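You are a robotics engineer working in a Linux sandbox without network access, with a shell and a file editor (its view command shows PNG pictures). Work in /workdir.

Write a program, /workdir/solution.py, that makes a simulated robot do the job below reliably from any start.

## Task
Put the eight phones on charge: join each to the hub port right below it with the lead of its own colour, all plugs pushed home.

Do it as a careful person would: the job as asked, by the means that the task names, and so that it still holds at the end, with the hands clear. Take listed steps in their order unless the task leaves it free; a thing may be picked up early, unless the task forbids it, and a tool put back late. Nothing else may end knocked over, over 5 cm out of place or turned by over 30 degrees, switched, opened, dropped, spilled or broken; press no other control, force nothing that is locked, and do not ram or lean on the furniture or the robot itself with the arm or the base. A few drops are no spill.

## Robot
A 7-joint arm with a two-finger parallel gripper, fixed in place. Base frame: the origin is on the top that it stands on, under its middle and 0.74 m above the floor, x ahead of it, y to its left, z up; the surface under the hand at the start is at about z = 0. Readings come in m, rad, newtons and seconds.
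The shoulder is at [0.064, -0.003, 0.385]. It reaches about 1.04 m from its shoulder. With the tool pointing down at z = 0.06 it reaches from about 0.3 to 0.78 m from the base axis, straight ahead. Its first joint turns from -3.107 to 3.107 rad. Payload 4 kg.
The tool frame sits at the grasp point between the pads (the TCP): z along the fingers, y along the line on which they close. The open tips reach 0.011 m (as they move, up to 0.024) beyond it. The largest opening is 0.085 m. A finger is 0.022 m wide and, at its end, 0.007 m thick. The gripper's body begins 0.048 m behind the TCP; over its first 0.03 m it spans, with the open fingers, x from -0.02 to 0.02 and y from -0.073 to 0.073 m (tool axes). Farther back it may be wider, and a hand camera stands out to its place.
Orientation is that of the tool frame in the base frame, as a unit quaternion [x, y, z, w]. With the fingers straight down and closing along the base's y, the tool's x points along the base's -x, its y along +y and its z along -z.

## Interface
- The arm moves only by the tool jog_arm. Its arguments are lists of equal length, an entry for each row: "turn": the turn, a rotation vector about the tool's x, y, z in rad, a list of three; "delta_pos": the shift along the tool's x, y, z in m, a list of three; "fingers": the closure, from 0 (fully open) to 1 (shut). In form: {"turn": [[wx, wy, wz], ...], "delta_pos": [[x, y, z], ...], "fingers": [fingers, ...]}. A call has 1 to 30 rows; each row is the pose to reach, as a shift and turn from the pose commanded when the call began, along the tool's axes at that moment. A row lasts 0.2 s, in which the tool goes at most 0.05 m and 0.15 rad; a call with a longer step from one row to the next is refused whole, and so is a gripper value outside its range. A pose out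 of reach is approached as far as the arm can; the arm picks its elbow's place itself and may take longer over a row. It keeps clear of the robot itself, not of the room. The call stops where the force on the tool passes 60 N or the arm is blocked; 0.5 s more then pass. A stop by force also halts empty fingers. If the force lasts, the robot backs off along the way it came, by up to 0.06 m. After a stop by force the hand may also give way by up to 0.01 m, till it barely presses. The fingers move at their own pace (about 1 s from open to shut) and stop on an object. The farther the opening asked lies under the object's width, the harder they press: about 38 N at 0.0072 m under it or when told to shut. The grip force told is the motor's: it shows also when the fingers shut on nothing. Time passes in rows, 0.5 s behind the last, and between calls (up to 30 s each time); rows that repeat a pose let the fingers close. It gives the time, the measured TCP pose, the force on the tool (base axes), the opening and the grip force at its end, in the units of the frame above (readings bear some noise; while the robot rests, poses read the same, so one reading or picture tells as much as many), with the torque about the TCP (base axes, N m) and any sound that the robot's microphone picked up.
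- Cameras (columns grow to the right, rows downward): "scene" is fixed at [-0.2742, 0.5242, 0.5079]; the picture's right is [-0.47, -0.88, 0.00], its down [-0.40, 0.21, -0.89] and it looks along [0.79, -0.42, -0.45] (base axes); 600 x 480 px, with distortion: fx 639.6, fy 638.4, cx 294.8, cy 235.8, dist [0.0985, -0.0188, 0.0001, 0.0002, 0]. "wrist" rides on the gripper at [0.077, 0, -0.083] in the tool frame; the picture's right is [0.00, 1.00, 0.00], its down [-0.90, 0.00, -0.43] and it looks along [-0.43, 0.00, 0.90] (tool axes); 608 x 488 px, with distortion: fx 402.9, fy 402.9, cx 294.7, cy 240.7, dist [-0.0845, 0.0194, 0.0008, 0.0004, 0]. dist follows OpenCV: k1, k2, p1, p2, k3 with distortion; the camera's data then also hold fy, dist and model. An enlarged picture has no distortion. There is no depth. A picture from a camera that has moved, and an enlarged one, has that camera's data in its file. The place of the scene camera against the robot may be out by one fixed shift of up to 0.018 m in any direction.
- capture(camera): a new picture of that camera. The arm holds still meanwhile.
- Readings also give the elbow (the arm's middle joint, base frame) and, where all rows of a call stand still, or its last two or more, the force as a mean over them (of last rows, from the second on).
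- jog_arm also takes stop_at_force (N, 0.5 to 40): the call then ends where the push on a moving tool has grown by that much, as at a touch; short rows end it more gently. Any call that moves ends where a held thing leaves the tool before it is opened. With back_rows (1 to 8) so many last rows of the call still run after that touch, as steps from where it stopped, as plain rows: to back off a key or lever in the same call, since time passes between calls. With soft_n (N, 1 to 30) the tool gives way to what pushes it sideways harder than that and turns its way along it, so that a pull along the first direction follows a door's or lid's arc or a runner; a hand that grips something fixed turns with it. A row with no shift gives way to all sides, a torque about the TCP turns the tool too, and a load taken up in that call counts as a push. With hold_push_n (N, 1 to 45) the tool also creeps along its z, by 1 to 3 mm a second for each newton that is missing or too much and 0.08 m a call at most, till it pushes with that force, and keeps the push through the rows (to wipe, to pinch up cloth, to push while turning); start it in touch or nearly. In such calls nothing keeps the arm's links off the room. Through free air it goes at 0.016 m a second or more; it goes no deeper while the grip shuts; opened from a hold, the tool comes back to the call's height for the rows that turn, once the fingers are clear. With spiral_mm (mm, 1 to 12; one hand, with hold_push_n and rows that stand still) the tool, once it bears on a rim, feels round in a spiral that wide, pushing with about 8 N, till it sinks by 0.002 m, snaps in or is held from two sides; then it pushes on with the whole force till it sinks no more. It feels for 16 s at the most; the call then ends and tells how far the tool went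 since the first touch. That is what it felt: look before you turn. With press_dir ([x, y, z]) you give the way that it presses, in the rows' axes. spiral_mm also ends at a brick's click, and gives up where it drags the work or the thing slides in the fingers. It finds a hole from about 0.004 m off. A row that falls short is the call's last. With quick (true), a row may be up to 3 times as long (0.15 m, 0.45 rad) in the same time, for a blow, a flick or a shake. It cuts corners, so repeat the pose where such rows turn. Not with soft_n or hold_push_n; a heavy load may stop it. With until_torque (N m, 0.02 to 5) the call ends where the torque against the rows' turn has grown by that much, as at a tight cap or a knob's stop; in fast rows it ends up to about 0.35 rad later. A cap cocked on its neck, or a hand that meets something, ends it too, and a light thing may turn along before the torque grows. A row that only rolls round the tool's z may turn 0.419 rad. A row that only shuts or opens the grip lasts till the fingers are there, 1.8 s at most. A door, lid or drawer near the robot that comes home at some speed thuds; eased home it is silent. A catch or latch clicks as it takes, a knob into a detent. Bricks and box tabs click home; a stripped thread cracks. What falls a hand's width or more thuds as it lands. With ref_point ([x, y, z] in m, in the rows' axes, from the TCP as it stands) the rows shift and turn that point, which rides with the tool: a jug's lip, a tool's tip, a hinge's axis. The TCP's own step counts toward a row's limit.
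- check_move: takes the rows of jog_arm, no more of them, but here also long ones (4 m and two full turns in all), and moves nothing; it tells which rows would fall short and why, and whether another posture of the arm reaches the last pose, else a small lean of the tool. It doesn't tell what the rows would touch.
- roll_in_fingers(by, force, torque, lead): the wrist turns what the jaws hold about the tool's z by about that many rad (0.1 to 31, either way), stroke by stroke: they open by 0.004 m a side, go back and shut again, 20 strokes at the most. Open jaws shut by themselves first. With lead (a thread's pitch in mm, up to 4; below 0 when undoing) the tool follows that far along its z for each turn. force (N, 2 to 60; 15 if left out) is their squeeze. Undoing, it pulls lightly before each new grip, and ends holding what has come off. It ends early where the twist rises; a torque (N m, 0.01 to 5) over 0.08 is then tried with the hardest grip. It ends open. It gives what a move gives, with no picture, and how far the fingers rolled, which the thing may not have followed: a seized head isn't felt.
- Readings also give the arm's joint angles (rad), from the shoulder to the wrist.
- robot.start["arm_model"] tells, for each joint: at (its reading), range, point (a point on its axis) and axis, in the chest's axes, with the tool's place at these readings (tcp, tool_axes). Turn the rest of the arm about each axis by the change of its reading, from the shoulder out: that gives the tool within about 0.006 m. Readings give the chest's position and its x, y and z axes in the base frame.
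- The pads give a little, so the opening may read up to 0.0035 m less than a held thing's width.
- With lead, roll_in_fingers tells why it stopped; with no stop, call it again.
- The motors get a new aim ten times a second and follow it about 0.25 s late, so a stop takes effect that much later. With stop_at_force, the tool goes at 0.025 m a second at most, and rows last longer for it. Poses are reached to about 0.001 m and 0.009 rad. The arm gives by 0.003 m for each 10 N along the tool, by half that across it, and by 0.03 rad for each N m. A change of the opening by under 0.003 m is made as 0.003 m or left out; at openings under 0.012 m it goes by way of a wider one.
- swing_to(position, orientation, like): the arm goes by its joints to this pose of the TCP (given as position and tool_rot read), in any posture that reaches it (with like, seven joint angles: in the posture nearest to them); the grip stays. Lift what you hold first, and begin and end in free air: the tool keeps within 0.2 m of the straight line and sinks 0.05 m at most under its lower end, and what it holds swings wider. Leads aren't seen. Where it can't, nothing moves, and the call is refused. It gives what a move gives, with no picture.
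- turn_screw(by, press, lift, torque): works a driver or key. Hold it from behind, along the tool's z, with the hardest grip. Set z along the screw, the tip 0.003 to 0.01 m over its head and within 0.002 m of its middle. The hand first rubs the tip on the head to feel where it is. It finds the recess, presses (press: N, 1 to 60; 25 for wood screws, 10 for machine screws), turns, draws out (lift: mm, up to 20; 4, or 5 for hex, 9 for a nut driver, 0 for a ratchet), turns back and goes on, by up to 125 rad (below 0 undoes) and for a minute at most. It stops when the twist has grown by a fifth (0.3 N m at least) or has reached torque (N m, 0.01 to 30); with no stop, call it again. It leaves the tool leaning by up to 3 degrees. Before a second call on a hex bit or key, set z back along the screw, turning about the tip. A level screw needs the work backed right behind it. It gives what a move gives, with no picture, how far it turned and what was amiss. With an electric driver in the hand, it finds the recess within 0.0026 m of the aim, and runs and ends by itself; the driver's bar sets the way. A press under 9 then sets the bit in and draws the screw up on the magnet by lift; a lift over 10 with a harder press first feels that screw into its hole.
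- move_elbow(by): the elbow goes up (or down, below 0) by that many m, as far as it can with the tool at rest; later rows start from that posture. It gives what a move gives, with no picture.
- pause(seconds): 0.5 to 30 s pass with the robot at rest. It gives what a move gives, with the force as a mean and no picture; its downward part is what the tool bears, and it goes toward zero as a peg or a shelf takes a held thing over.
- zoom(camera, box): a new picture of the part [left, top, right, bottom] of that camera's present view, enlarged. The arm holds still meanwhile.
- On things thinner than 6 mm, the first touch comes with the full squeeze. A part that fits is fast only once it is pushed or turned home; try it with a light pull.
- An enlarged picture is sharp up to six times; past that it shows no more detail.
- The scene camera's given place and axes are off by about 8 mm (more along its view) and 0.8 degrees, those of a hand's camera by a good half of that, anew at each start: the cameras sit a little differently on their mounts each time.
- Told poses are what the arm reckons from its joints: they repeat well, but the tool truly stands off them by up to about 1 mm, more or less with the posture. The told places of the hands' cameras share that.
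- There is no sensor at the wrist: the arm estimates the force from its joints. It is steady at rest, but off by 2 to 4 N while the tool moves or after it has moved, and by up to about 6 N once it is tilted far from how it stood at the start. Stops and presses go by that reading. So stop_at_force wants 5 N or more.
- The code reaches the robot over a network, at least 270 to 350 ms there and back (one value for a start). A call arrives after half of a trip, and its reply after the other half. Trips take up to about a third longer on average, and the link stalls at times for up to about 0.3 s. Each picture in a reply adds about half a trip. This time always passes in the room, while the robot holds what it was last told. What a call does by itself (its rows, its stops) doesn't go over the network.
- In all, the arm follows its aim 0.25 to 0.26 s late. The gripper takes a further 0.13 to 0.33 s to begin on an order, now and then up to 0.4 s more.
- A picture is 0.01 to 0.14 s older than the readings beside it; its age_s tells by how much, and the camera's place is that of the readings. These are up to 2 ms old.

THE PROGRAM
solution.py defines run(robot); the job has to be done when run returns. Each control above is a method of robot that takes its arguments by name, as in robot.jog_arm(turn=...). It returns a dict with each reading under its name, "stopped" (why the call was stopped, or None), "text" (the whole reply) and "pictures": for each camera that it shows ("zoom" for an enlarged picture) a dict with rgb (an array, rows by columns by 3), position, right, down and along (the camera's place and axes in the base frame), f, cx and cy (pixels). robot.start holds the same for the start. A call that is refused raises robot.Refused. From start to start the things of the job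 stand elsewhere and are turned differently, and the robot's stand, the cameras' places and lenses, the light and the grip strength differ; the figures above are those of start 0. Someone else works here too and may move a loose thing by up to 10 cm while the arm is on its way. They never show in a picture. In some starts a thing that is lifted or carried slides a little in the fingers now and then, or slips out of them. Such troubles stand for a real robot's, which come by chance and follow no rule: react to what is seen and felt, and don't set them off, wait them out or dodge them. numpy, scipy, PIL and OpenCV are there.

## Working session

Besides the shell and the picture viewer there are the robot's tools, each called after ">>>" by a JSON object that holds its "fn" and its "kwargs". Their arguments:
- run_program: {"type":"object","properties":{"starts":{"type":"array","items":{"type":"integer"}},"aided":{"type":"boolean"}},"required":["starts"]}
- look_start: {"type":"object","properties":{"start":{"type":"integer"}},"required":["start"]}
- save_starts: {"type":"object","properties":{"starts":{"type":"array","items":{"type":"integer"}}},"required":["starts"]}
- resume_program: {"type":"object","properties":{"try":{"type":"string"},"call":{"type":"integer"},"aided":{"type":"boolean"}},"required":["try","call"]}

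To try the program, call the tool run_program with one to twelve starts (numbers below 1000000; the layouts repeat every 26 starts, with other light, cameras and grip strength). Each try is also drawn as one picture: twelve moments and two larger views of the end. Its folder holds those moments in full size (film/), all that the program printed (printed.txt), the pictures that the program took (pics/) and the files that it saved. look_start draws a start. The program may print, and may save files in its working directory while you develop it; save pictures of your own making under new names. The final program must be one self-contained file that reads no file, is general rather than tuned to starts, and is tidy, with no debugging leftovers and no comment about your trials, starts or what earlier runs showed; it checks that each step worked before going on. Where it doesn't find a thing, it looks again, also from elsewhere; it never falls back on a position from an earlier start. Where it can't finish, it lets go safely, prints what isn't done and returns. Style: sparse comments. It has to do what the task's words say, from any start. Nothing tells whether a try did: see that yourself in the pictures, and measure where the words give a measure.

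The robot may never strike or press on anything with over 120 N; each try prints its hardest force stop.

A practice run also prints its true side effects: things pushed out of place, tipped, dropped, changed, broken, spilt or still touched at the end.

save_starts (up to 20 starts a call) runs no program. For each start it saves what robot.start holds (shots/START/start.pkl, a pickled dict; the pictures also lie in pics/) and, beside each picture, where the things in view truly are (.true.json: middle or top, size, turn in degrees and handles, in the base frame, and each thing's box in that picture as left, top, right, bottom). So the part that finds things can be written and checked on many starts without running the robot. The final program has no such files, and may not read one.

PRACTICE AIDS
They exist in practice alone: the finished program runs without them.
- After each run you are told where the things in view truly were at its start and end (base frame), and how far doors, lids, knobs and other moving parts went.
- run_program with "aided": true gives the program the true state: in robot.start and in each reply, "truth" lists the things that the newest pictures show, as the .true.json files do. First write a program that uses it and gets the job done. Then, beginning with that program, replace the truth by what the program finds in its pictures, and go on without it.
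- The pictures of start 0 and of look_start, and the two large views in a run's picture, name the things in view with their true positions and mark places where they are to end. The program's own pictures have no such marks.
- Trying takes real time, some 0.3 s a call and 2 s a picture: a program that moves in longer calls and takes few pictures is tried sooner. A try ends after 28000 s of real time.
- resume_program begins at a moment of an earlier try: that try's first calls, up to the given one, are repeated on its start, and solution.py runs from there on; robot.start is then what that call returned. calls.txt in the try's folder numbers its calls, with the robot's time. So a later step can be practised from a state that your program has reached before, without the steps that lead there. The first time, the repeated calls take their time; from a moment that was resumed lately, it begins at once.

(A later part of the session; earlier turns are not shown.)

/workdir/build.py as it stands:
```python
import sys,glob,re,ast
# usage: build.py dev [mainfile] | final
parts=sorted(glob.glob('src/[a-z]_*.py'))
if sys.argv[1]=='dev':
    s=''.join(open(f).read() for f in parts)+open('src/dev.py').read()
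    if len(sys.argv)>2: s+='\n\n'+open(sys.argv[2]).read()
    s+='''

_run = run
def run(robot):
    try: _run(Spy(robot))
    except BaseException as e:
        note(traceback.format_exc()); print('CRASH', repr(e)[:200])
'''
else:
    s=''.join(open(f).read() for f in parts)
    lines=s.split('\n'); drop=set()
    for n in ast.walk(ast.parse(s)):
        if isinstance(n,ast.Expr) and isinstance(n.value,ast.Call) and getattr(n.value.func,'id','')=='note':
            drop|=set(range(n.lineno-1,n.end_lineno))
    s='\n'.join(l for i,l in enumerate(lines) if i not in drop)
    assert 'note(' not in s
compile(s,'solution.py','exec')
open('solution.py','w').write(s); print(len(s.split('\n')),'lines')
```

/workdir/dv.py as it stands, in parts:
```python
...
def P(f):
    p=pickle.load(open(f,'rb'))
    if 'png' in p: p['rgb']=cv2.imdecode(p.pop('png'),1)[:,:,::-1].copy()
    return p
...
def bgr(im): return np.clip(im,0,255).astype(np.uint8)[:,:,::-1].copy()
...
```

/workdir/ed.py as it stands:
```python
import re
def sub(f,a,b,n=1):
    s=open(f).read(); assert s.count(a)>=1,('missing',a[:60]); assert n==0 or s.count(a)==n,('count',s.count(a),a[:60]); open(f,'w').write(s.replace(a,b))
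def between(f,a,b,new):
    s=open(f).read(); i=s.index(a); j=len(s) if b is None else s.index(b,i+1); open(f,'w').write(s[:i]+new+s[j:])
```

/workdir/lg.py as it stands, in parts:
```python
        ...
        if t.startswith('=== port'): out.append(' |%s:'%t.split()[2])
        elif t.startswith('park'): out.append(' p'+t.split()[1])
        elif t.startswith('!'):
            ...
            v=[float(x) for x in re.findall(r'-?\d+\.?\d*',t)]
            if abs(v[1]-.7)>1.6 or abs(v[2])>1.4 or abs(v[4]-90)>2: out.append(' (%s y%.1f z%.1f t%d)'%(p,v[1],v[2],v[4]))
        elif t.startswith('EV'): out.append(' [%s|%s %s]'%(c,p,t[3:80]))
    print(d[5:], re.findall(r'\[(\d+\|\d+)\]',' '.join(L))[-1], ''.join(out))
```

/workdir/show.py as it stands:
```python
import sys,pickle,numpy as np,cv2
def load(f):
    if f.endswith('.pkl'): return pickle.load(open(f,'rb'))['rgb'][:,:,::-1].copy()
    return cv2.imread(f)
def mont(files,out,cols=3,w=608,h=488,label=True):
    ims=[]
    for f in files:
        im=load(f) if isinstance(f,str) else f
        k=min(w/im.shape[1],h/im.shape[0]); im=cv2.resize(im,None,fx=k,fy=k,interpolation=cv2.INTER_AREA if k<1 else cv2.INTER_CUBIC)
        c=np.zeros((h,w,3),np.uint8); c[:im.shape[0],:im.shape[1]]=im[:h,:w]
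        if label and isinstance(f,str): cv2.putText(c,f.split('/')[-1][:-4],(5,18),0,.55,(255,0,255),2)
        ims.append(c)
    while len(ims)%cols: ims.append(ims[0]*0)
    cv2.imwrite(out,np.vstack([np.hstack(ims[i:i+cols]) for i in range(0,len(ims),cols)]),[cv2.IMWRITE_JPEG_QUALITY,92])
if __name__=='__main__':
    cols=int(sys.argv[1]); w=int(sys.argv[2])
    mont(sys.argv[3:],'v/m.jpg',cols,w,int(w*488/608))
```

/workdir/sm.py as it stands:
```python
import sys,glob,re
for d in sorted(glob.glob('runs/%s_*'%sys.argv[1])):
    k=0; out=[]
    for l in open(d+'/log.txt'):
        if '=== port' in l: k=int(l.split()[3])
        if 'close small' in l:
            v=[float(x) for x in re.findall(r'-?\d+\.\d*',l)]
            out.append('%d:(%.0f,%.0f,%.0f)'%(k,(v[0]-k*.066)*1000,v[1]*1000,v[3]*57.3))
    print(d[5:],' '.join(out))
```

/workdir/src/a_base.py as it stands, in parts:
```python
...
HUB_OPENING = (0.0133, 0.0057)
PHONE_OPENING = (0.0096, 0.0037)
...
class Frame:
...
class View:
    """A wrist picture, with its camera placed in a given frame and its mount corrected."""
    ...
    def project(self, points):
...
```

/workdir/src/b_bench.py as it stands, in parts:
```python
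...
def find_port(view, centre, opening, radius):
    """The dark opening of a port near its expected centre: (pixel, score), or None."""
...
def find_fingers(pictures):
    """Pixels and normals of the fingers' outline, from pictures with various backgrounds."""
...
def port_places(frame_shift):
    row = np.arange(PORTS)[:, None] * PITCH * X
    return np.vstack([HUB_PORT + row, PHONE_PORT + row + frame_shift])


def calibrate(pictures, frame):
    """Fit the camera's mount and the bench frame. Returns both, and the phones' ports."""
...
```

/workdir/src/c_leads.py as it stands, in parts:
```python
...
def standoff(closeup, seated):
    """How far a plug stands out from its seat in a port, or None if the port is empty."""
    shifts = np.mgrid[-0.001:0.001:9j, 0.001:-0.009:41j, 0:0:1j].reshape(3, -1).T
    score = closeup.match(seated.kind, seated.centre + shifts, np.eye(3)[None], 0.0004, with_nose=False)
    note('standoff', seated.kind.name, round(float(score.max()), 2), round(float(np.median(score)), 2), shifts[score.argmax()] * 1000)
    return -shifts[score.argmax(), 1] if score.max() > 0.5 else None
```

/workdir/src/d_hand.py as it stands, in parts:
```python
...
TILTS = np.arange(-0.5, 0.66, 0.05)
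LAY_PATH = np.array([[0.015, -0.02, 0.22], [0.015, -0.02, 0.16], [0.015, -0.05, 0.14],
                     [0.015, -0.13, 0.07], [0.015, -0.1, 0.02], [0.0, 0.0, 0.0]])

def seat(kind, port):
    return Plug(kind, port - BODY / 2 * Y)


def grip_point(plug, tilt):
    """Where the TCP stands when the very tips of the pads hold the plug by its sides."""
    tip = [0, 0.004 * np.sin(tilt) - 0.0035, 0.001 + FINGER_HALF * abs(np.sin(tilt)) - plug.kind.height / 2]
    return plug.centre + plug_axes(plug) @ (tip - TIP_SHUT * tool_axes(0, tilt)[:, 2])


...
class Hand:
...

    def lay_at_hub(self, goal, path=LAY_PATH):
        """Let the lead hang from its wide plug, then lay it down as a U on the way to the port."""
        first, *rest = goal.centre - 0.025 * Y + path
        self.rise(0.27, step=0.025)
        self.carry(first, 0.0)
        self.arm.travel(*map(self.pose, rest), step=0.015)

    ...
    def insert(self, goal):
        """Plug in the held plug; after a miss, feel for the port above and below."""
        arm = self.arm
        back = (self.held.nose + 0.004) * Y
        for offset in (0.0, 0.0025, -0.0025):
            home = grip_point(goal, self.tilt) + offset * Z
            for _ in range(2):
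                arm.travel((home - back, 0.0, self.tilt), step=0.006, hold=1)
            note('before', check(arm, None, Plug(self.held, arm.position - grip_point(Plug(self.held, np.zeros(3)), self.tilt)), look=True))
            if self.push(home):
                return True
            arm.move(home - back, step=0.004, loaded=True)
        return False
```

>>> {"fn": "run_program", "kwargs": {"starts": [5,6,8,9,10,11,12,18], "aided": true}}

```text
start 5: the program ran to its end; ended at 234 s after 127 calls; force stops 0; side effects: none; picture: runs/029_start5/film.png
truly, at the start (base frame, m): red charging lead middle [0.372, 0.11, 0.002]; wide red plug middle [0.327, 0.166, 0.004], turned 25.0 degrees; small red plug middle [0.359, 0.179, 0.004], turned 25.0 degrees; yellow charging lead middle [0.544, 0.141, 0.002]; wide yellow plug middle [0.543, 0.214, 0.004], turned -13.0 degrees; small yellow plug middle [0.576, 0.205, 0.004], turned -13.0 degrees; blue charging lead middle [0.307, 0.178, 0.002]; wide blue plug middle [0.316, 0.233, 0.004], turned 5.0 degrees; small blue plug middle [0.35, 0.235, 0.004], turned 5.0 degrees; white charging lead middle [0.428, 0.14, 0.002]; wide white plug middle [0.409, 0.21, 0.004], turned 1.0 degrees; small white plug middle [0.443, 0.21, 0.004], turned 1.0 degrees; green charging lead middle [0.715, 0.101, 0.002]; wide green plug middle [0.696, 0.165, 0.004], turned 2.0 degrees; small green plug middle [0.721, 0.175, 0.004], turned 0.0 degrees; purple charging lead middle [0.746, 0.168, 0.002]
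truly, at the end (base frame, m): red charging lead middle [0.372, 0.11, 0.002]; wide red plug middle [0.327, 0.166, 0.004], turned 25.0 degrees; small red plug middle [0.359, 0.179, 0.004], turned 25.0 degrees; yellow charging lead middle [0.553, -0.046, 0.003]; wide yellow plug middle [0.547, 0.043, 0.005], turned -3.0 degrees; small yellow plug middle [0.626, -0.021, 0.004], turned -45.0 degrees; blue charging lead middle [0.307, 0.178, 0.002]; wide blue plug middle [0.316, 0.233, 0.004], turned 5.0 degrees; small blue plug middle [0.35, 0.235, 0.004], turned 5.0 degrees; white charging lead middle [0.651, -0.037, 0.005]; wide white plug middle [0.637, 0.041, 0.006], turned -3.0 degrees; small white plug middle [0.685, 0.02, 0.004], turned -2.0 degrees; green charging lead middle [0.717, 0.102, 0.002]; wide green plug middle [0.696, 0.167, 0.004], turned 2.0 degrees; small green plug middle [0.721, 0.175, 0.004], turned 6.0 degrees; purple charging lead middle [0.368, -0.051, 0.003]

start 6: the program ran to its end; ended at 262 s after 127 calls; force stops 0; side effects: none; picture: runs/029_start6/film.png
truly, at the start (base frame, m): red charging lead middle [0.366, 0.109, 0.002]; wide red plug middle [0.34, 0.177, 0.004], turned 7.0 degrees; small red plug middle [0.374, 0.18, 0.004], turned 7.0 degrees; yellow charging lead middle [0.56, 0.192, 0.002]; wide yellow plug middle [0.54, 0.261, 0.004], turned 3.0 degrees; small yellow plug middle [0.574, 0.262, 0.004], turned 3.0 degrees; blue charging lead middle [0.284, 0.113, 0.002]; wide blue plug middle [0.271, 0.184, 0.004], turned -3.0 degrees; small blue plug middle [0.305, 0.181, 0.004], turned -3.0 degrees; white charging lead middle [0.41, 0.192, 0.002]; wide white plug middle [0.406, 0.264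, 0.004], turned -10.0 degrees; small white plug middle [0.439, 0.257, 0.004], turned -10.0 degrees; green charging lead middle [0.679, 0.102, 0.002]; wide green plug middle [0.678, 0.174, 0.004], turned -13.0 degrees; small green plug middle [0.711, 0.165, 0.004], turned -13.0 degrees; purple charging lead middle [0.803, 0.137, 0.002]
truly, at the end (base frame, m): red charging lead middle [0.366, 0.109, 0.002]; wide red plug middle [0.34, 0.177, 0.004], turned 7.0 degrees; small red plug middle [0.374, 0.18, 0.004], turned 7.0 degrees; yellow charging lead middle [0.464, -0.042, 0.006]; wide yellow plug middle [0.457, 0.042, 0.006], turned -10.0 degrees; small yellow plug middle [0.521, 0.001, 0.004], turned -24.0 degrees; blue charging lead middle [0.731, -0.042, 0.005]; wide blue plug middle [0.727, 0.041, 0.006], turned -11.0 degrees; small blue plug middle [0.792, -0.001, 0.004], turned -28.0 degrees; white charging lead middle [0.369, -0.047, 0.003]; wide white plug middle [0.367, 0.041, 0.006], turned -15.0 degrees; small white plug middle [0.448, -0.027, 0.004], turned -49.0 degrees; green charging lead middle [0.679, 0.102, 0.002]; wide green plug middle [0.678, 0.174, 0.004], turned -13.0 degrees; small green plug middle [0.711, 0.165, 0.004], turned -13.0 degrees; purple charging lead middle [0.634, -0.049, 0.005]

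start 8: the program ran to its end; ended at 247 s after 127 calls; force stops 0; side effects: none; picture: runs/029_start8/film.png
truly, at the start (base frame, m): red charging lead middle [0.327, 0.121, 0.002]; wide red plug middle [0.286, 0.18, 0.004], turned 22.0 degrees; small red plug middle [0.318, 0.192, 0.004], turned 20.0 degrees; yellow charging lead middle [0.518, 0.154, 0.002]; wide yellow plug middle [0.493, 0.223, 0.004], turned 7.0 degrees; small yellow plug middle [0.527, 0.225, 0.004], turned 7.0 degrees; blue charging lead middle [0.217, 0.133, 0.002]; wide blue plug middle [0.211, 0.205, 0.004], turned -9.0 degrees; small blue plug middle [0.245, 0.199, 0.004], turned -9.0 degrees; white charging lead middle [0.362, 0.177, 0.002]; wide white plug middle [0.352, 0.249, 0.004], turned -6.0 degrees; small white plug middle [0.386, 0.244, 0.004], turned -6.0 degrees; green charging lead middle [0.649, 0.129, 0.003]; wide green plug middle [0.632, 0.199, 0.004], turned 1.0 degrees; small green plug middle [0.666, 0.198, 0.004], turned 0.0 degrees; purple charging lead middle [0.743, 0.195, 0.002]
truly, at the end (base frame, m): red charging lead middle [0.327, 0.121, 0.002]; wide red plug middle [0.286, 0.18, 0.004], turned 22.0 degrees; small red plug middle [0.318, 0.192, 0.004], turned 20.0 degrees; yellow charging lead middle [0.591, -0.044, 0.005]; wide yellow plug middle [0.586, 0.042, 0.006], turned -13.0 degrees; small yellow plug middle [0.66, -0.012, 0.004], turned -36.0 degrees; blue charging lead middle [0.684, -0.041, 0.003]; wide blue plug middle [0.677, 0.041, 0.005], turned -1.0 degrees; small blue plug middle [0.734, 0.006, 0.004], turned -20.0 degrees; white charging lead middle [0.493, -0.053, 0.005]; wide white plug middle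 [0.496, 0.041, 0.006], turned -12.0 degrees; small white plug middle [0.579, -0.062, 0.004], turned -70.0 degrees; green charging lead middle [0.649, 0.129, 0.003]; wide green plug middle [0.632, 0.199, 0.004], turned 1.0 degrees; small green plug middle [0.666, 0.198, 0.004], turned 0.0 degrees; purple charging lead middle [0.314, -0.054, 0.004]

start 9: the program ran to its end; ended at 263 s after 127 calls; force stops 0; side effects: none; picture: runs/029_start9/film.png
truly, at the start (base frame, m): red charging lead middle [0.369, 0.203, 0.002]; wide red plug middle [0.34, 0.269, 0.004], turned 10.0 degrees; small red plug middle [0.373, 0.274, 0.004], turned 10.0 degrees; yellow charging lead middle [0.574, 0.191, 0.002]; wide yellow plug middle [0.545, 0.258, 0.004], turned 10.0 degrees; small yellow plug middle [0.579, 0.262, 0.004], turned 10.0 degrees; blue charging lead middle [0.273, 0.239, 0.002]; wide blue plug middle [0.261, 0.311, 0.004], turned -4.0 degrees; small blue plug middle [0.295, 0.307, 0.004], turned -4.0 degrees; white charging lead middle [0.436, 0.237, 0.002]; wide white plug middle [0.409, 0.305, 0.004], turned 8.0 degrees; small white plug middle [0.443, 0.308, 0.004], turned 8.0 degrees; green charging lead middle [0.692, 0.167, 0.002]; wide green plug middle [0.699, 0.239, 0.004], turned -19.0 degrees; small green plug middle [0.731, 0.227, 0.004], turned -19.0 degrees; purple charging lead middle [0.759, 0.225, 0.002]
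truly, at the end (base frame, m): red charging lead middle [0.649, 0.018, 0.004]; wide red plug middle [0.637, 0.09, 0.006], turned -6.0 degrees; small red plug middle [0.656, 0.081, 0.004], turned 18.0 degrees; yellow charging lead middle [0.729, 0.005, 0.003]; wide yellow plug middle [0.726, 0.09, 0.006], turned -15.0 degrees; small yellow plug middle [0.799, 0.038, 0.004], turned -37.0 degrees; blue charging lead middle [0.361, -0.001, 0.004]; wide blue plug middle [0.367, 0.091, 0.006], turned -18.0 degrees; small blue plug middle [0.45, -0.018, 0.004], turned -80.0 degrees; white charging lead middle [0.463, 0.008, 0.006]; wide white plug middle [0.457, 0.092, 0.006], turned -12.0 degrees; small white plug middle [0.528, 0.047, 0.004], turned -33.0 degrees; green charging lead middle [0.692, 0.167, 0.002]; wide green plug middle [0.699, 0.239, 0.004], turned -19.0 degrees; small green plug middle [0.731, 0.227, 0.004], turned -19.0 degrees; purple charging lead middle [0.552, 0.006, 0.003]

start 10: the program ran to its end; ended at 211 s after 112 calls; force stops 0; side effects: none; picture: runs/029_start10/film.png
truly, at the start (base frame, m): red charging lead middle [0.287, -0.142, 0.002]; wide red plug middle [0.323, -0.079, 0.004], turned -43.0 degrees; small red plug middle [0.347, -0.103, 0.004], turned -43.0 degrees; yellow charging lead middle [0.5, -0.226, 0.002]; wide yellow plug middle [0.536, -0.163, 0.004], turned -43.0 degrees; small yellow plug middle [0.56, -0.187, 0.004], turned -43.0 degrees; blue charging lead middle [0.314, -0.051, 0.002]; wide blue plug middle [0.368, -0.007, 0.004], turned -59.0 degrees; small blue plug middle [0.385, -0.037, 0.004], turned -60.0 degrees; white charging lead middle [0.363, -0.134, 0.002];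 wide white plug middle [0.414, -0.082, 0.004], turned -58.0 degrees; small white plug middle [0.431, -0.111, 0.004], turned -58.0 degrees; green charging lead middle [0.491, -0.367, 0.002]; wide green plug middle [0.523, -0.302, 0.004], turned -40.0 degrees; small green plug middle [0.548, -0.325, 0.004], turned -40.0 degrees; purple charging lead middle [0.599, -0.408, 0.002]
truly, at the end (base frame, m): red charging lead middle [0.287, -0.141, 0.002]; wide red plug middle [0.323, -0.079, 0.004], turned -43.0 degrees; small red plug middle [0.347, -0.103, 0.004], turned -43.0 degrees; yellow charging lead middle [0.202, -0.258, 0.003]; wide yellow plug middle [0.253, -0.195, 0.006], turned -57.0 degrees; small yellow plug middle [0.272, -0.253, 0.004], turned -58.0 degrees; blue charging lead middle [0.314, -0.051, 0.002]; wide blue plug middle [0.368, -0.007, 0.004], turned -59.0 degrees; small blue plug middle [0.385, -0.037, 0.004], turned -60.0 degrees; white charging lead middle [0.258, -0.321, 0.003]; wide white plug middle [0.317, -0.258, 0.006], turned -59.0 degrees; small white plug middle [0.329, -0.353, 0.004], turned -86.0 degrees; green charging lead middle [0.491, -0.367, 0.002]; wide green plug middle [0.523, -0.302, 0.004], turned -40.0 degrees; small green plug middle [0.548, -0.325, 0.004], turned -40.0 degrees; purple charging lead middle [0.324, -0.387, 0.006]

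start 11: the program ran to its end; ended at 198 s after 110 calls; force stops 0; side effects: none; picture: runs/029_start11/film.png
truly, at the start (base frame, m): red charging lead middle [0.341, 0.151, 0.002]; wide red plug middle [0.339, 0.223, 0.004], turned -11.0 degrees; small red plug middle [0.372, 0.215, 0.004], turned -11.0 degrees; yellow charging lead middle [0.574, 0.169, 0.002]; wide yellow plug middle [0.546, 0.236, 0.004], turned 9.0 degrees; small yellow plug middle [0.58, 0.24, 0.004], turned 9.0 degrees; blue charging lead middle [0.278, 0.168, 0.002]; wide blue plug middle [0.26, 0.238, 0.004], turned 2.0 degrees; small blue plug middle [0.294, 0.238, 0.004], turned 2.0 degrees; white charging lead middle [0.412, 0.214, 0.002]; wide white plug middle [0.39, 0.283, 0.004], turned 4.0 degrees; small white plug middle [0.424, 0.284, 0.004], turned 4.0 degrees; green charging lead middle [0.682, 0.144, 0.002]; wide green plug middle [0.686, 0.217, 0.004], turned -16.0 degrees; small green plug middle [0.718, 0.206, 0.004], turned -16.0 degrees; purple charging lead middle [0.746, 0.227, 0.002]
truly, at the end (base frame, m): red charging lead middle [0.638, 0.002, 0.005]; wide red plug middle [0.636, 0.092, 0.006], turned -13.0 degrees; small red plug middle [0.719, 0.012, 0.004], turned -54.0 degrees; yellow charging lead middle [0.574, 0.169, 0.002]; wide yellow plug middle [0.546, 0.236, 0.004], turned 9.0 degrees; small yellow plug middle [0.58, 0.24, 0.004], turned 9.0 degrees; blue charging lead middle [0.46, 0.006, 0.003]; wide blue plug middle [0.456, 0.09, 0.006], turned -14.0 degrees; small blue plug middle [0.528, 0.041, 0.004], turned -36.0 degrees; white charging lead middle [0.373, 0.01, 0.003]; wide white plug middle [0.366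, 0.091, 0.005], turned -12.0 degrees; small white plug middle [0.428, 0.057, 0.004], turned -20.0 degrees; green charging lead middle [0.682, 0.144, 0.002]; wide green plug middle [0.686, 0.217, 0.004], turned -16.0 degrees; small green plug middle [0.718, 0.206, 0.004], turned -16.0 degrees; purple charging lead middle [0.746, 0.227, 0.002]

start 12: the program ran to its end; ended at 241 s after 127 calls; force stops 0; side effects: none; picture: runs/029_start12/film.png
truly, at the start (base frame, m): red charging lead middle [0.36, 0.151, 0.002]; wide red plug middle [0.341, 0.22, 0.004], turned 2.0 degrees; small red plug middle [0.375, 0.22, 0.004], turned 2.0 degrees; yellow charging lead middle [0.551, 0.177, 0.002]; wide yellow plug middle [0.546, 0.25, 0.004], turned -10.0 degrees; small yellow plug middle [0.579, 0.243, 0.004], turned -10.0 degrees; blue charging lead middle [0.263, 0.136, 0.002]; wide blue plug middle [0.268, 0.208, 0.004], turned -18.0 degrees; small blue plug middle [0.3, 0.196, 0.004], turned -18.0 degrees; white charging lead middle [0.404, 0.234, 0.002]; wide white plug middle [0.361, 0.293, 0.004], turned 23.0 degrees; small white plug middle [0.393, 0.305, 0.004], turned 23.0 degrees; green charging lead middle [0.696, 0.237, 0.002]; wide green plug middle [0.682, 0.308, 0.004], turned -2.0 degrees; small green plug middle [0.716, 0.305, 0.004], turned -2.0 degrees; purple charging lead middle [0.758, 0.216, 0.002]
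truly, at the end (base frame, m): red charging lead middle [0.36, 0.151, 0.002]; wide red plug middle [0.341, 0.22, 0.004], turned 2.0 degrees; small red plug middle [0.375, 0.22, 0.004], turned 2.0 degrees; yellow charging lead middle [0.73, 0.009, 0.003]; wide yellow plug middle [0.725, 0.091, 0.006], turned -13.0 degrees; small yellow plug middle [0.789, 0.052, 0.004], turned -26.0 degrees; blue charging lead middle [0.263, 0.136, 0.002]; wide blue plug middle [0.268, 0.208, 0.004], turned -18.0 degrees; small blue plug middle [0.3, 0.196, 0.004], turned -18.0 degrees; white charging lead middle [0.461, 0.005, 0.003]; wide white plug middle [0.457, 0.092, 0.005], turned -8.0 degrees; small white plug middle [0.533, 0.032, 0.004], turned -42.0 degrees; green charging lead middle [0.547, 0.001, 0.005]; wide green plug middle [0.547, 0.091, 0.006], turned -13.0 degrees; small green plug middle [0.628, 0.014, 0.004], turned -54.0 degrees; purple charging lead middle [0.644, 0.009, 0.006]

start 18: the program ran to its end; ended at 261 s after 129 calls; force stops 0; side effects: none; picture: runs/029_start18/film.png
truly, at the start (base frame, m): red charging lead middle [0.273, -0.075, 0.002]; wide red plug middle [0.311, -0.013, 0.004], turned -45.0 degrees; small red plug middle [0.334, -0.039, 0.004], turned -45.0 degrees; yellow charging lead middle [0.467, -0.209, 0.002]; wide yellow plug middle [0.49, -0.141, 0.004], turned -33.0 degrees; small yellow plug middle [0.518, -0.16, 0.004], turned -33.0 degrees; blue charging lead middle [0.176, -0.046, 0.002]; wide blue plug middle [0.234, -0.002, 0.004], turned -66.0 degrees; small blue plug middle [0.246, -0.034, 0.004], turned -66.0 degrees; white charging lead middle [0.344, -0.068, 0.002]; wide white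 plug middle [0.375, -0.002, 0.004], turned -41.0 degrees; small white plug middle [0.4, -0.025, 0.004], turned -41.0 degrees; green charging lead middle [0.492, -0.351, 0.003]; wide green plug middle [0.525, -0.285, 0.004], turned -39.0 degrees; small green plug middle [0.549, -0.308, 0.004], turned -39.0 degrees; purple charging lead middle [0.514, -0.431, 0.002]
truly, at the end (base frame, m): red charging lead middle [0.347, -0.415, 0.006]; wide red plug middle [0.409, -0.35, 0.006], turned -57.0 degrees; small red plug middle [0.414, -0.46, 0.004], turned -96.0 degrees; yellow charging lead middle [0.223, -0.286, 0.003]; wide yellow plug middle [0.281, -0.223, 0.006], turned -60.0 degrees; small yellow plug middle [0.295, -0.317, 0.004], turned -86.0 degrees; blue charging lead middle [0.176, -0.046, 0.002]; wide blue plug middle [0.234, -0.002, 0.004], turned -66.0 degrees; small blue plug middle [0.246, -0.034, 0.004], turned -66.0 degrees; white charging lead middle [0.165, -0.223, 0.003]; wide white plug middle [0.217, -0.159, 0.005], turned -58.0 degrees; small white plug middle [0.237, -0.227, 0.004], turned -67.0 degrees; green charging lead middle [0.408, -0.48, 0.005]; wide green plug middle [0.473, -0.414, 0.006], turned -58.0 degrees; small green plug middle [0.47, -0.538, 0.004], turned -107.0 degrees; purple charging lead middle [0.514, -0.431, 0.002]
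```

```bash
cd /workdir && grep -h LAND runs/029_*/log.txt | awk '{print $3,"("$5","$6","$7")"}' | sort | awk '{a[$1]=a[$1]" "$2} END{for(k in a) print k,a[k]}' | sort; grep -h "SETBACK\|standoff\|Error" runs/029_*/log.txt | cut -c1-90 | awk 'NR<=14'; grep SETBACK runs/029_*/log.txt; grep -h "close" runs/029_*/log.txt | sed 's/.*yaw \(.*pitch\)/\1/' | awk '{printf "%s | ", $0} NR%2==0{print ""}' | head -20
```

```text
A  (53,-39,-13) (64,-47,-24) (64,-53,-28) (70,-56,-32) (72,-61,-33) (73,-64,-35) (80,-85,-51) (82,-90,-53)
B  (-20,-57,-32) (-3,-10,-23) (71,-62,-35) (72,-64,-37) (76,-69,-41) (76,-72,-40) (80,-81,-48) (81,-82,129)
D  (57,-46,-21) (62,-50,-26) (68,-59,-30) (75,-70,-41) (80,-79,-42) (80,-81,-49) (86,-101,-61)
E  (19,-22,18) (47,-33,-2) (61,-45,-20) (61,-45,-23) (63,-52,-24) (70,-58,-32) (73,-65,-37) (87,-141,-83)
F  (-3,-10,-11) (73,-72,-42) (79,-96,-54) (80,-106,-63) (81,-123,-76) (81,-88,-53) (85,-95,-59)
[28|14] standoff wide 0.2800 0.1900 [-0.25  0.5   0.  ]
[29|15] standoff small 0.4200 0.3000 [-0.5  -0.75  0.  ]
[31|16] standoff wide 0.2800 0.1900 [0.   0.25 0.  ]
[32|17] standoff small 0.4600 0.3300 [ 1.   -5.75  0.  ]
[26|13] standoff wide 0.3000 0.2000 [1.   0.25 0.  ]
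[27|14] standoff small 0.4200 0.3200 [ 0.5  -1.25  0.  ]
[29|15] standoff wide 0.3200 0.2200 [0. 0. 0.]
[30|16] standoff small 0.5000 0.3800 [ 0.75 -1.25  0.  ]
[26|13] standoff wide 0.2600 0.1600 [0.  0.5 0. ]
[27|14] standoff small 0.4100 0.3100 [ 1.   -0.75  0.  ]
[29|15] standoff wide 0.2800 0.1800 [1.  0.5 0. ]
[30|16] standoff small 0.4900 0.3400 [ 0.75 -1.    0.  ]
[28|14] standoff wide 0.2900 0.1800 [0.25 0.25 0.  ]
[29|15] standoff small 0.4300 0.3200 [ 0.5 -1.   0. ]
2 pitch 0 score 0.79 1.04 TRUE[ 0.4  0.3 -0.1] dyaw 0 tilt 90 | -13 pitch 1 score 0.76 0.97 TRUE[ 0.2  0.1 -0.2] dyaw -0 tilt 90 | 
3 pitch 0 score 0.80 1.02 no truth | 16 pitch -0 score 0.78 1.07 no truth | 
4 pitch 1 score 0.74 0.96 TRUE[ 0.3  0.3 -0. ] dyaw -0 tilt 90 | 2 pitch 0 score 0.79 1.07 TRUE[ 0.5 -0.1  0. ] dyaw 0 tilt 90 | 
-5 pitch 1 score 0.78 1.04 no truth | -11 pitch -0 score 0.79 1.03 TRUE[0.2 0.5 0.1] dyaw -0 tilt 90 | 
-4 pitch -0 score 0.82 1.01 no truth | 22 pitch 1 score 0.76 0.99 TRUE[-0.  -0.4  0. ] dyaw 1 tilt 90 | 
-2 pitch 0 score 0.79 0.96 TRUE[ 0.7 -0.3  0.1] dyaw 0 tilt 90 | -20 pitch 0 score 0.77 1.02 no truth | 
-9 pitch 1 score 0.78 1.07 TRUE[ 0.9  0.  -0. ] dyaw -1 tilt 90 | 4 pitch 2 score 0.70 0.98 TRUE[-0.1 -0.2 -0.3] dyaw -0 tilt 90 | 
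12 pitch -0 score 0.75 1.08 TRUE[-0.1 -0.4  0. ] dyaw -0 tilt 90 | -13 pitch -0 score 0.80 1.09 no truth | 
-0 pitch -0 score 0.82 1.11 TRUE[-0.2  0.5 -0.1] dyaw 0 tilt 90 | 6 pitch 0 score 0.77 1.03 TRUE[ 0.4  0.1 -0. ] dyaw -0 tilt 90 | 
-14 pitch -0 score 0.79 1.00 no truth | 0 pitch -0 score 0.80 1.10 no truth | 
-12 pitch 1 score 0.76 1.05 TRUE[-0.2  0.8 -0.1] dyaw -1 tilt 90 | 1 pitch 0 score 0.75 0.94 TRUE[ 0.  -0.5  0.2] dyaw -0 tilt 90 | 
6 pitch -0 score 0.81 0.98 no truth | -10 pitch 2 score 0.74 0.99 TRUE[-2.6 -0.2 -1.3] dyaw -0 tilt 90 | 
2 pitch 2 score 0.78 1.01 TRUE[-2.7  0.4 -1.4] dyaw 1 tilt 90 | -4 pitch -5 score 0.82 0.94 no truth | 
35 pitch 3 score 0.78 0.93 no truth | -3 pitch 1 score 0.80 0.96 TRUE[-3.1 -0.6 -1.2] dyaw 0 tilt 90 | 
9 pitch 1 score 0.79 1.00 no truth | -8 pitch 1 score 0.78 1.04 no truth | 
-6 pitch 1 score 0.74 0.99 TRUE[0.1 0.3 0. ] dyaw -0 tilt 90 | 6 pitch 1 score 0.75 1.03 TRUE[-0.2  0.8 -0.1] dyaw 1 tilt 90 | 
-8 pitch 2 score 0.80 1.00 TRUE[-0.3  0.1 -0.3] dyaw -1 tilt 90 | -4 pitch 0 score 0.80 1.10 TRUE[-0.4  0.6  0. ] dyaw -0 tilt 90 | 
8 pitch 0 score 0.74 0.99 TRUE[-0.1  0.6  0. ] dyaw -0 tilt 90 | -20 pitch 2 score 0.76 0.97 no truth | 
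10 pitch -0 score 0.78 1.02 TRUE[ 0.8 -0.1  0. ] dyaw -0 tilt 90 | 9 pitch 0 score 0.75 1.02 TRUE[ 0.6  0.6 -0. ] dyaw 1 tilt 90 | 
```

```bash
cd /workdir && grep -l "TRUE\[-2\.\|TRUE\[-3\." runs/029_*/log.txt; grep -h calib runs/029_*/log.txt | sed 's/\[ *[-0-9. ]*\] \([0-9.]* [0-9.]*\)$/\1/' | cut -c1-210; grep "close\|grip" $(grep -l "TRUE\[-2\.\|TRUE\[-3\." runs/029_*/log.txt | head -1) | cut -c1-170
```

```text
runs/029_start6/log.txt
[26|13] calib [ 0.0021  0.0008  0.0016 -0.0004  0.0015 -0.0029  0.3881  0.0384  0.0001 -0.7844  0.     -0.0001  0.0001] [2, 4, 5, 6, 6, 4, 4, 2, 2, 3, 3, 3, 3, 4, 3, 2] 0.1387 0.1556
[24|12] calib [-0.0029  0.0027 -0.0073  0.0063 -0.0027  0.002   0.2972  0.3521 -0.0001 -0.0003  0.     -0.0001  0.0001] [2, 5, 5, 7, 6, 5, 4, 2, 2, 3, 3, 4, 3, 5, 4, 2] 0.1528 0.1814
[24|12] calib [-0.0033  0.0022  0.0001 -0.0087 -0.0046  0.0039  0.2967  0.352  -0.0002  0.0006 -0.      0.0001 -0.    ] [2, 4, 5, 6, 6, 5, 4, 2, 2, 3, 3, 4, 3, 4, 4, 2] 0.2053 0.1931
[26|13] calib [ 0.005   0.0003  0.0019 -0.0007  0.0107  0.0007  0.3529  0.0743 -0.     -0.7852  0.     -0.0001  0.0001] [2, 3, 5, 6, 6, 5, 4, 2, 1, 2, 3, 2, 3, 4, 4, 2] 0.2409 0.1448
[24|12] calib [-0.003   0.0015 -0.0019 -0.0013 -0.0038 -0.0077  0.2969  0.3018 -0.0002  0.0008  0.0001 -0.0001  0.0001] [2, 4, 5, 6, 6, 5, 4, 2, 2, 3, 3, 5, 3, 4, 4, 2] 0.1635 0.1557
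[24|12] calib [-0.0032  0.0037  0.0059  0.0044  0.0108 -0.0042  0.3001  0.3011  0.001   0.0007  0.0001 -0.      0.0001] [1, 4, 5, 5, 5, 3, 3, 1, 2, 2, 3, 2, 3, 3, 3, 2] 0.1973 0.2388
[24|12] calib [ 0.0018 -0.0045  0.0071 -0.0045  0.0052  0.0011  0.2474  0.302  -0.0001 -0.0012 -0.0001 -0.0001  0.    ] [2, 3, 5, 5, 5, 5, 4, 2, 2, 2, 3, 2, 3, 4, 3, 2] 0.1643 0.1805
[24|12] calib [-0.001  -0.0007 -0.0018 -0.0063  0.0077 -0.0032  0.2974  0.3519 -0.0001 -0.0007 -0.0001 -0.      0.0001] [2, 4, 5, 6, 5, 5, 4, 2, 2, 3, 3, 4, 3, 5, 4, 2] 0.1457 0.1515
[47|24] close 3 wide [-0.0896 -0.0377  0.0043] yaw -10 pitch 2 score 0.74 0.99 TRUE[-2.6 -0.2 -1.3] dyaw -0 tilt 90
[50|24] grip wide 0.0161 tilt 0.15 strain -0.142 [ 0.2999 -0.1002  0.7   ] [-0.0875  0.1004  0.7271] [ 0.5  0.9 -0.1  2.   0.   0.2 -2.3]
[64|28] close 1 wide [ 0.1766 -0.0408  0.0043] yaw 2 pitch 2 score 0.78 1.01 TRUE[-2.7  0.4 -1.4] dyaw 1 tilt 90
[67|28] grip wide 0.0161 tilt 0.15 strain -0.192 [ 0.5997 -0.4004  1.3   ] [-0.5722  0.1206  0.3737] [ 0.4  1.   0.   1.5 -0.2  0.5 -1.8]
[81|32] close 7 wide [-0.1268 -0.0487  0.0049] yaw -4 pitch -5 score 0.82 0.94 no truth
[84|32] grip wide 0.0161 tilt 0.15 strain -0.127 [-0.9004 -0.5993  1.5   ] [ 0.1575 -0.2102  0.2046] [ 0.3  1.1  0.1  1.3 -0.4  0.7 -1.6]
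[98|36] close 5 wide [ 0.125  -0.1142  0.0045] yaw 35 pitch 3 score 0.78 0.93 no truth
[101|36] grip wide 0.0161 tilt -0.10 strain -0.017 [-0.7002 -0.2995  3.3   ] [-0.2252  0.2722  0.4005] [ 0.4  1.4  0.2  0.6 -0.1  1.1 -1.3]
[115|40] close 2 wide [-0.1581 -0.1169  0.0041] yaw -3 pitch 1 score 0.80 0.96 TRUE[-3.1 -0.6 -1.2] dyaw 0 tilt 90
[118|40] grip wide 0.0161 tilt -0.05 strain -0.031 [-0.9008 -1.0993  2.2   ] [-0.3922 -0.1067  0.6898] [ 0.7  0.9 -0.   2.4 -0.6 -0.1 -1.8]
```

```bash
cd /workdir && cat > t14.py <<'EOF'
from dv import *
import dv
D=sys.argv[1]+'/'
al=sorted(glob.glob(D+'p0*.pkl'))[:20]
i=[j for j,f in enumerate(al) if np.abs(pickle.load(open(f,'rb'))['mount']).max()>0][0]
pics=[P(f) for f in al[i-10:i]]; fr=Frame(*pics[0]['frame']); print(fr.origin,fr.yaw)
mount,bench,ports=calibrate(pics,fr)
pl=port_places(np.zeros(3)); ims=[]
for n,p in enumerate(pics):
    v=View(p,bench,mount); row=[]; im=bgr(v.rgb)
    for k in range(16):
        r=find_port(v,pl[k],HUB_OPENING if k<8 else PHONE_OPENING,0.004)
        if r: row.append('%d:%.2f(%.1f,%.1f)'%(k,r[1],*(r[0]-v.project(pl[k])))); cv2.circle(im,tuple(np.round(r[0]).astype(int)),2,(255,0,255),-1)
    print(n,' '.join(row))
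    if n==0:
        at,_=find_fingers(pics)
    for u in at: cv2.circle(im,tuple(np.round(u).astype(int)),1,(0,255,0),-1)
    ims.append(im)
mont([ims[0],ims[3],ims[8]],'v/m.jpg',3,608,488)
EOF
python3 t14.py runs/029_start6
```

```text
[0.2978 0.3074 0.    ] -0.017453292519943295
calib [-0.0032  0.0037  0.0059  0.0043  0.0108 -0.0042  0.3001  0.3011  0.0011  0.0007  0.0001 -0.      0.0001] [1, 4, 5, 5, 5, 3, 3, 1, 2, 2, 3, 2, 3, 3, 3, 2] [ 0.3473  0.2394  0.1183  0.0593  0.0188 -0.0456  0.1052 -0.5144  0.5499  0.1979  0.1272  0.092   0.0435 -0.2566 -0.7806 -0.9569] 0.19806834722784306 0.2464005113616723
0 0:0.98(-0.6,0.0) 1:0.97(-0.0,-0.4) 2:0.97(0.4,-0.8) 8:0.89(-0.9,-0.8) 9:0.93(-0.2,-1.0)
1 0:0.96(-1.6,1.2) 1:0.97(-0.6,0.9) 2:0.97(-0.1,0.4) 8:0.91(-1.6,0.4) 9:0.95(-1.0,0.0) 10:0.91(-0.4,-0.0)
2 1:0.96(-1.0,-0.4) 2:0.95(-0.2,-0.2) 3:0.98(0.1,-0.2) 4:0.97(0.5,-0.1) 10:0.92(-0.2,-0.7)
3 2:0.97(-0.4,-0.0) 3:0.97(-0.1,-0.3) 4:0.97(-0.2,-0.6) 10:0.92(-0.4,-0.1) 11:0.97(-0.3,-0.3) 12:0.91(-0.3,-0.3)
4 3:0.98(0.4,0.6) 4:0.98(0.2,0.6) 5:0.98(0.0,0.6) 6:0.97(-0.2,0.6) 13:0.92(0.1,0.9)
5 4:0.98(0.3,-0.6) 5:0.98(0.1,-0.5) 6:0.98(-0.3,-0.4) 12:0.93(0.6,-0.1) 13:0.93(0.4,0.0) 14:0.94(-0.2,0.3)
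6 5:0.98(2.0,0.6) 6:0.98(1.9,1.2) 7:0.98(1.7,2.0) 13:0.94(2.4,0.6) 14:0.95(2.5,1.3) 15:0.88(2.2,1.9)
7 5:0.98(1.3,-0.5) 6:0.98(1.2,-0.2) 7:0.98(1.0,0.3) 14:0.93(1.3,-0.2) 15:0.84(1.3,0.4)
8 3:0.95(-0.1,-0.0) 4:0.95(-0.2,-0.1) 11:0.93(-0.2,-0.0) 12:0.84(-0.2,0.1)
9 1:0.95(-0.2,0.6) 2:0.95(-0.1,0.3) 3:0.95(-0.1,0.1)
```

View /workdir/v/m.jpg

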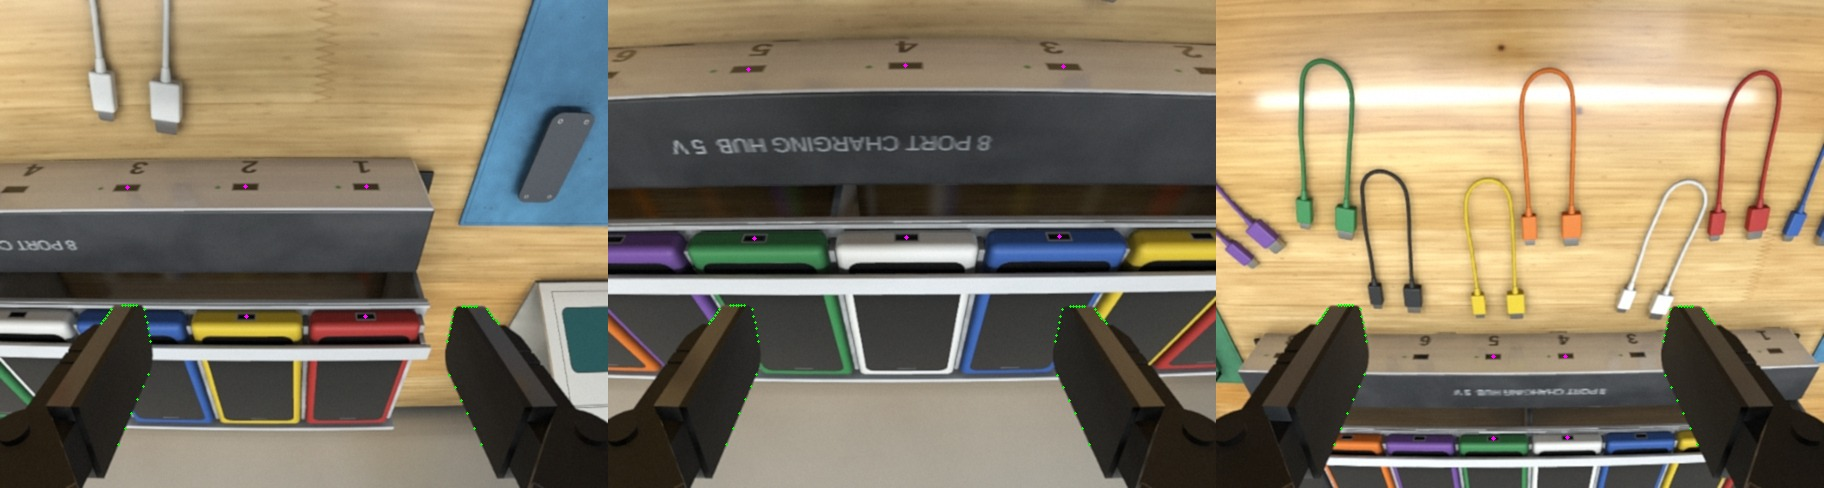

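```bash
cd /workdir && python3 - <<'EOF'
from ed import *
f='src/d_hand.py'
between(f,"LAY_PATH =","\n\ndef seat",'''LAY_PATH = np.array([[0.015, -0.01, 0.22], [0.015, -0.01, 0.16], [0.015, -0.04, 0.14],
                     [0.015, -0.12, 0.07], [0.015, -0.1, 0.02], [0.0, 0.0, 0.0]])
''')
sub(f,"def lay_at_hub(self, goal, path=LAY_PATH):","def lay_at_hub(self, goal):")
sub(f,"goal.centre - 0.025 * Y + path","goal.centre - 0.025 * Y + LAY_PATH")
sub(f,'''feel for the port above and below."""''','''feel for the port all round."""''')
sub(f,"for offset in (0.0, 0.0025, -0.0025):\n            home = grip_point(goal, self.tilt) + offset * Z","for offset in (0 * Z, Z, -Z, X, -X):\n            home = grip_point(goal, self.tilt) + 0.0025 * offset")
sub('src/c_leads.py',"if score.max() > 0.5 else None","if score.max() > 0.56 else None")
f='lg.py'
sub(f,"if abs(v[1]-.7)>1.6 or abs(v[2])>1.4 or abs(v[4]-90)>2: out.append(' (%s y%.1f z%.1f t%d)'%(p,v[1],v[2],v[4]))","if abs(v[0])>1.5 or abs(v[1])>1.6 or abs(v[2])>1.4 or abs(v[4]-90)>2: out.append(' (%s x%.1f y%.1f z%.1f t%d)'%(p,v[0],v[1],v[2],v[4]))")
sub(f,"out.append(' p'+t.split()[1])","out.append(' '+t.split()[2][0]+t.split()[1])")
sub(f,"        elif t.startswith('EV')","        elif t.startswith('push -0.002'): out.append('.')\n        elif t.startswith('EV')")
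open('sm.py','w').write('''import sys,glob,re
for d in sorted(glob.glob('runs/%s_*'%sys.argv[1])):
    out=[]
    for l in open(d+'/log.txt'):
        m=re.search(r'close (\\d) small \\[ *(\\S+) +(\\S+) .*yaw (\\S+)',l)
        if m: out.append('%s:(%.0f,%.0f,%s)'%(m[1],float(m[2])*1000,float(m[3])*1000,m[4]))
    print(d[5:],' '.join(out))
''')
EOF
python3 build.py dev
```

```text
1411 lines
```

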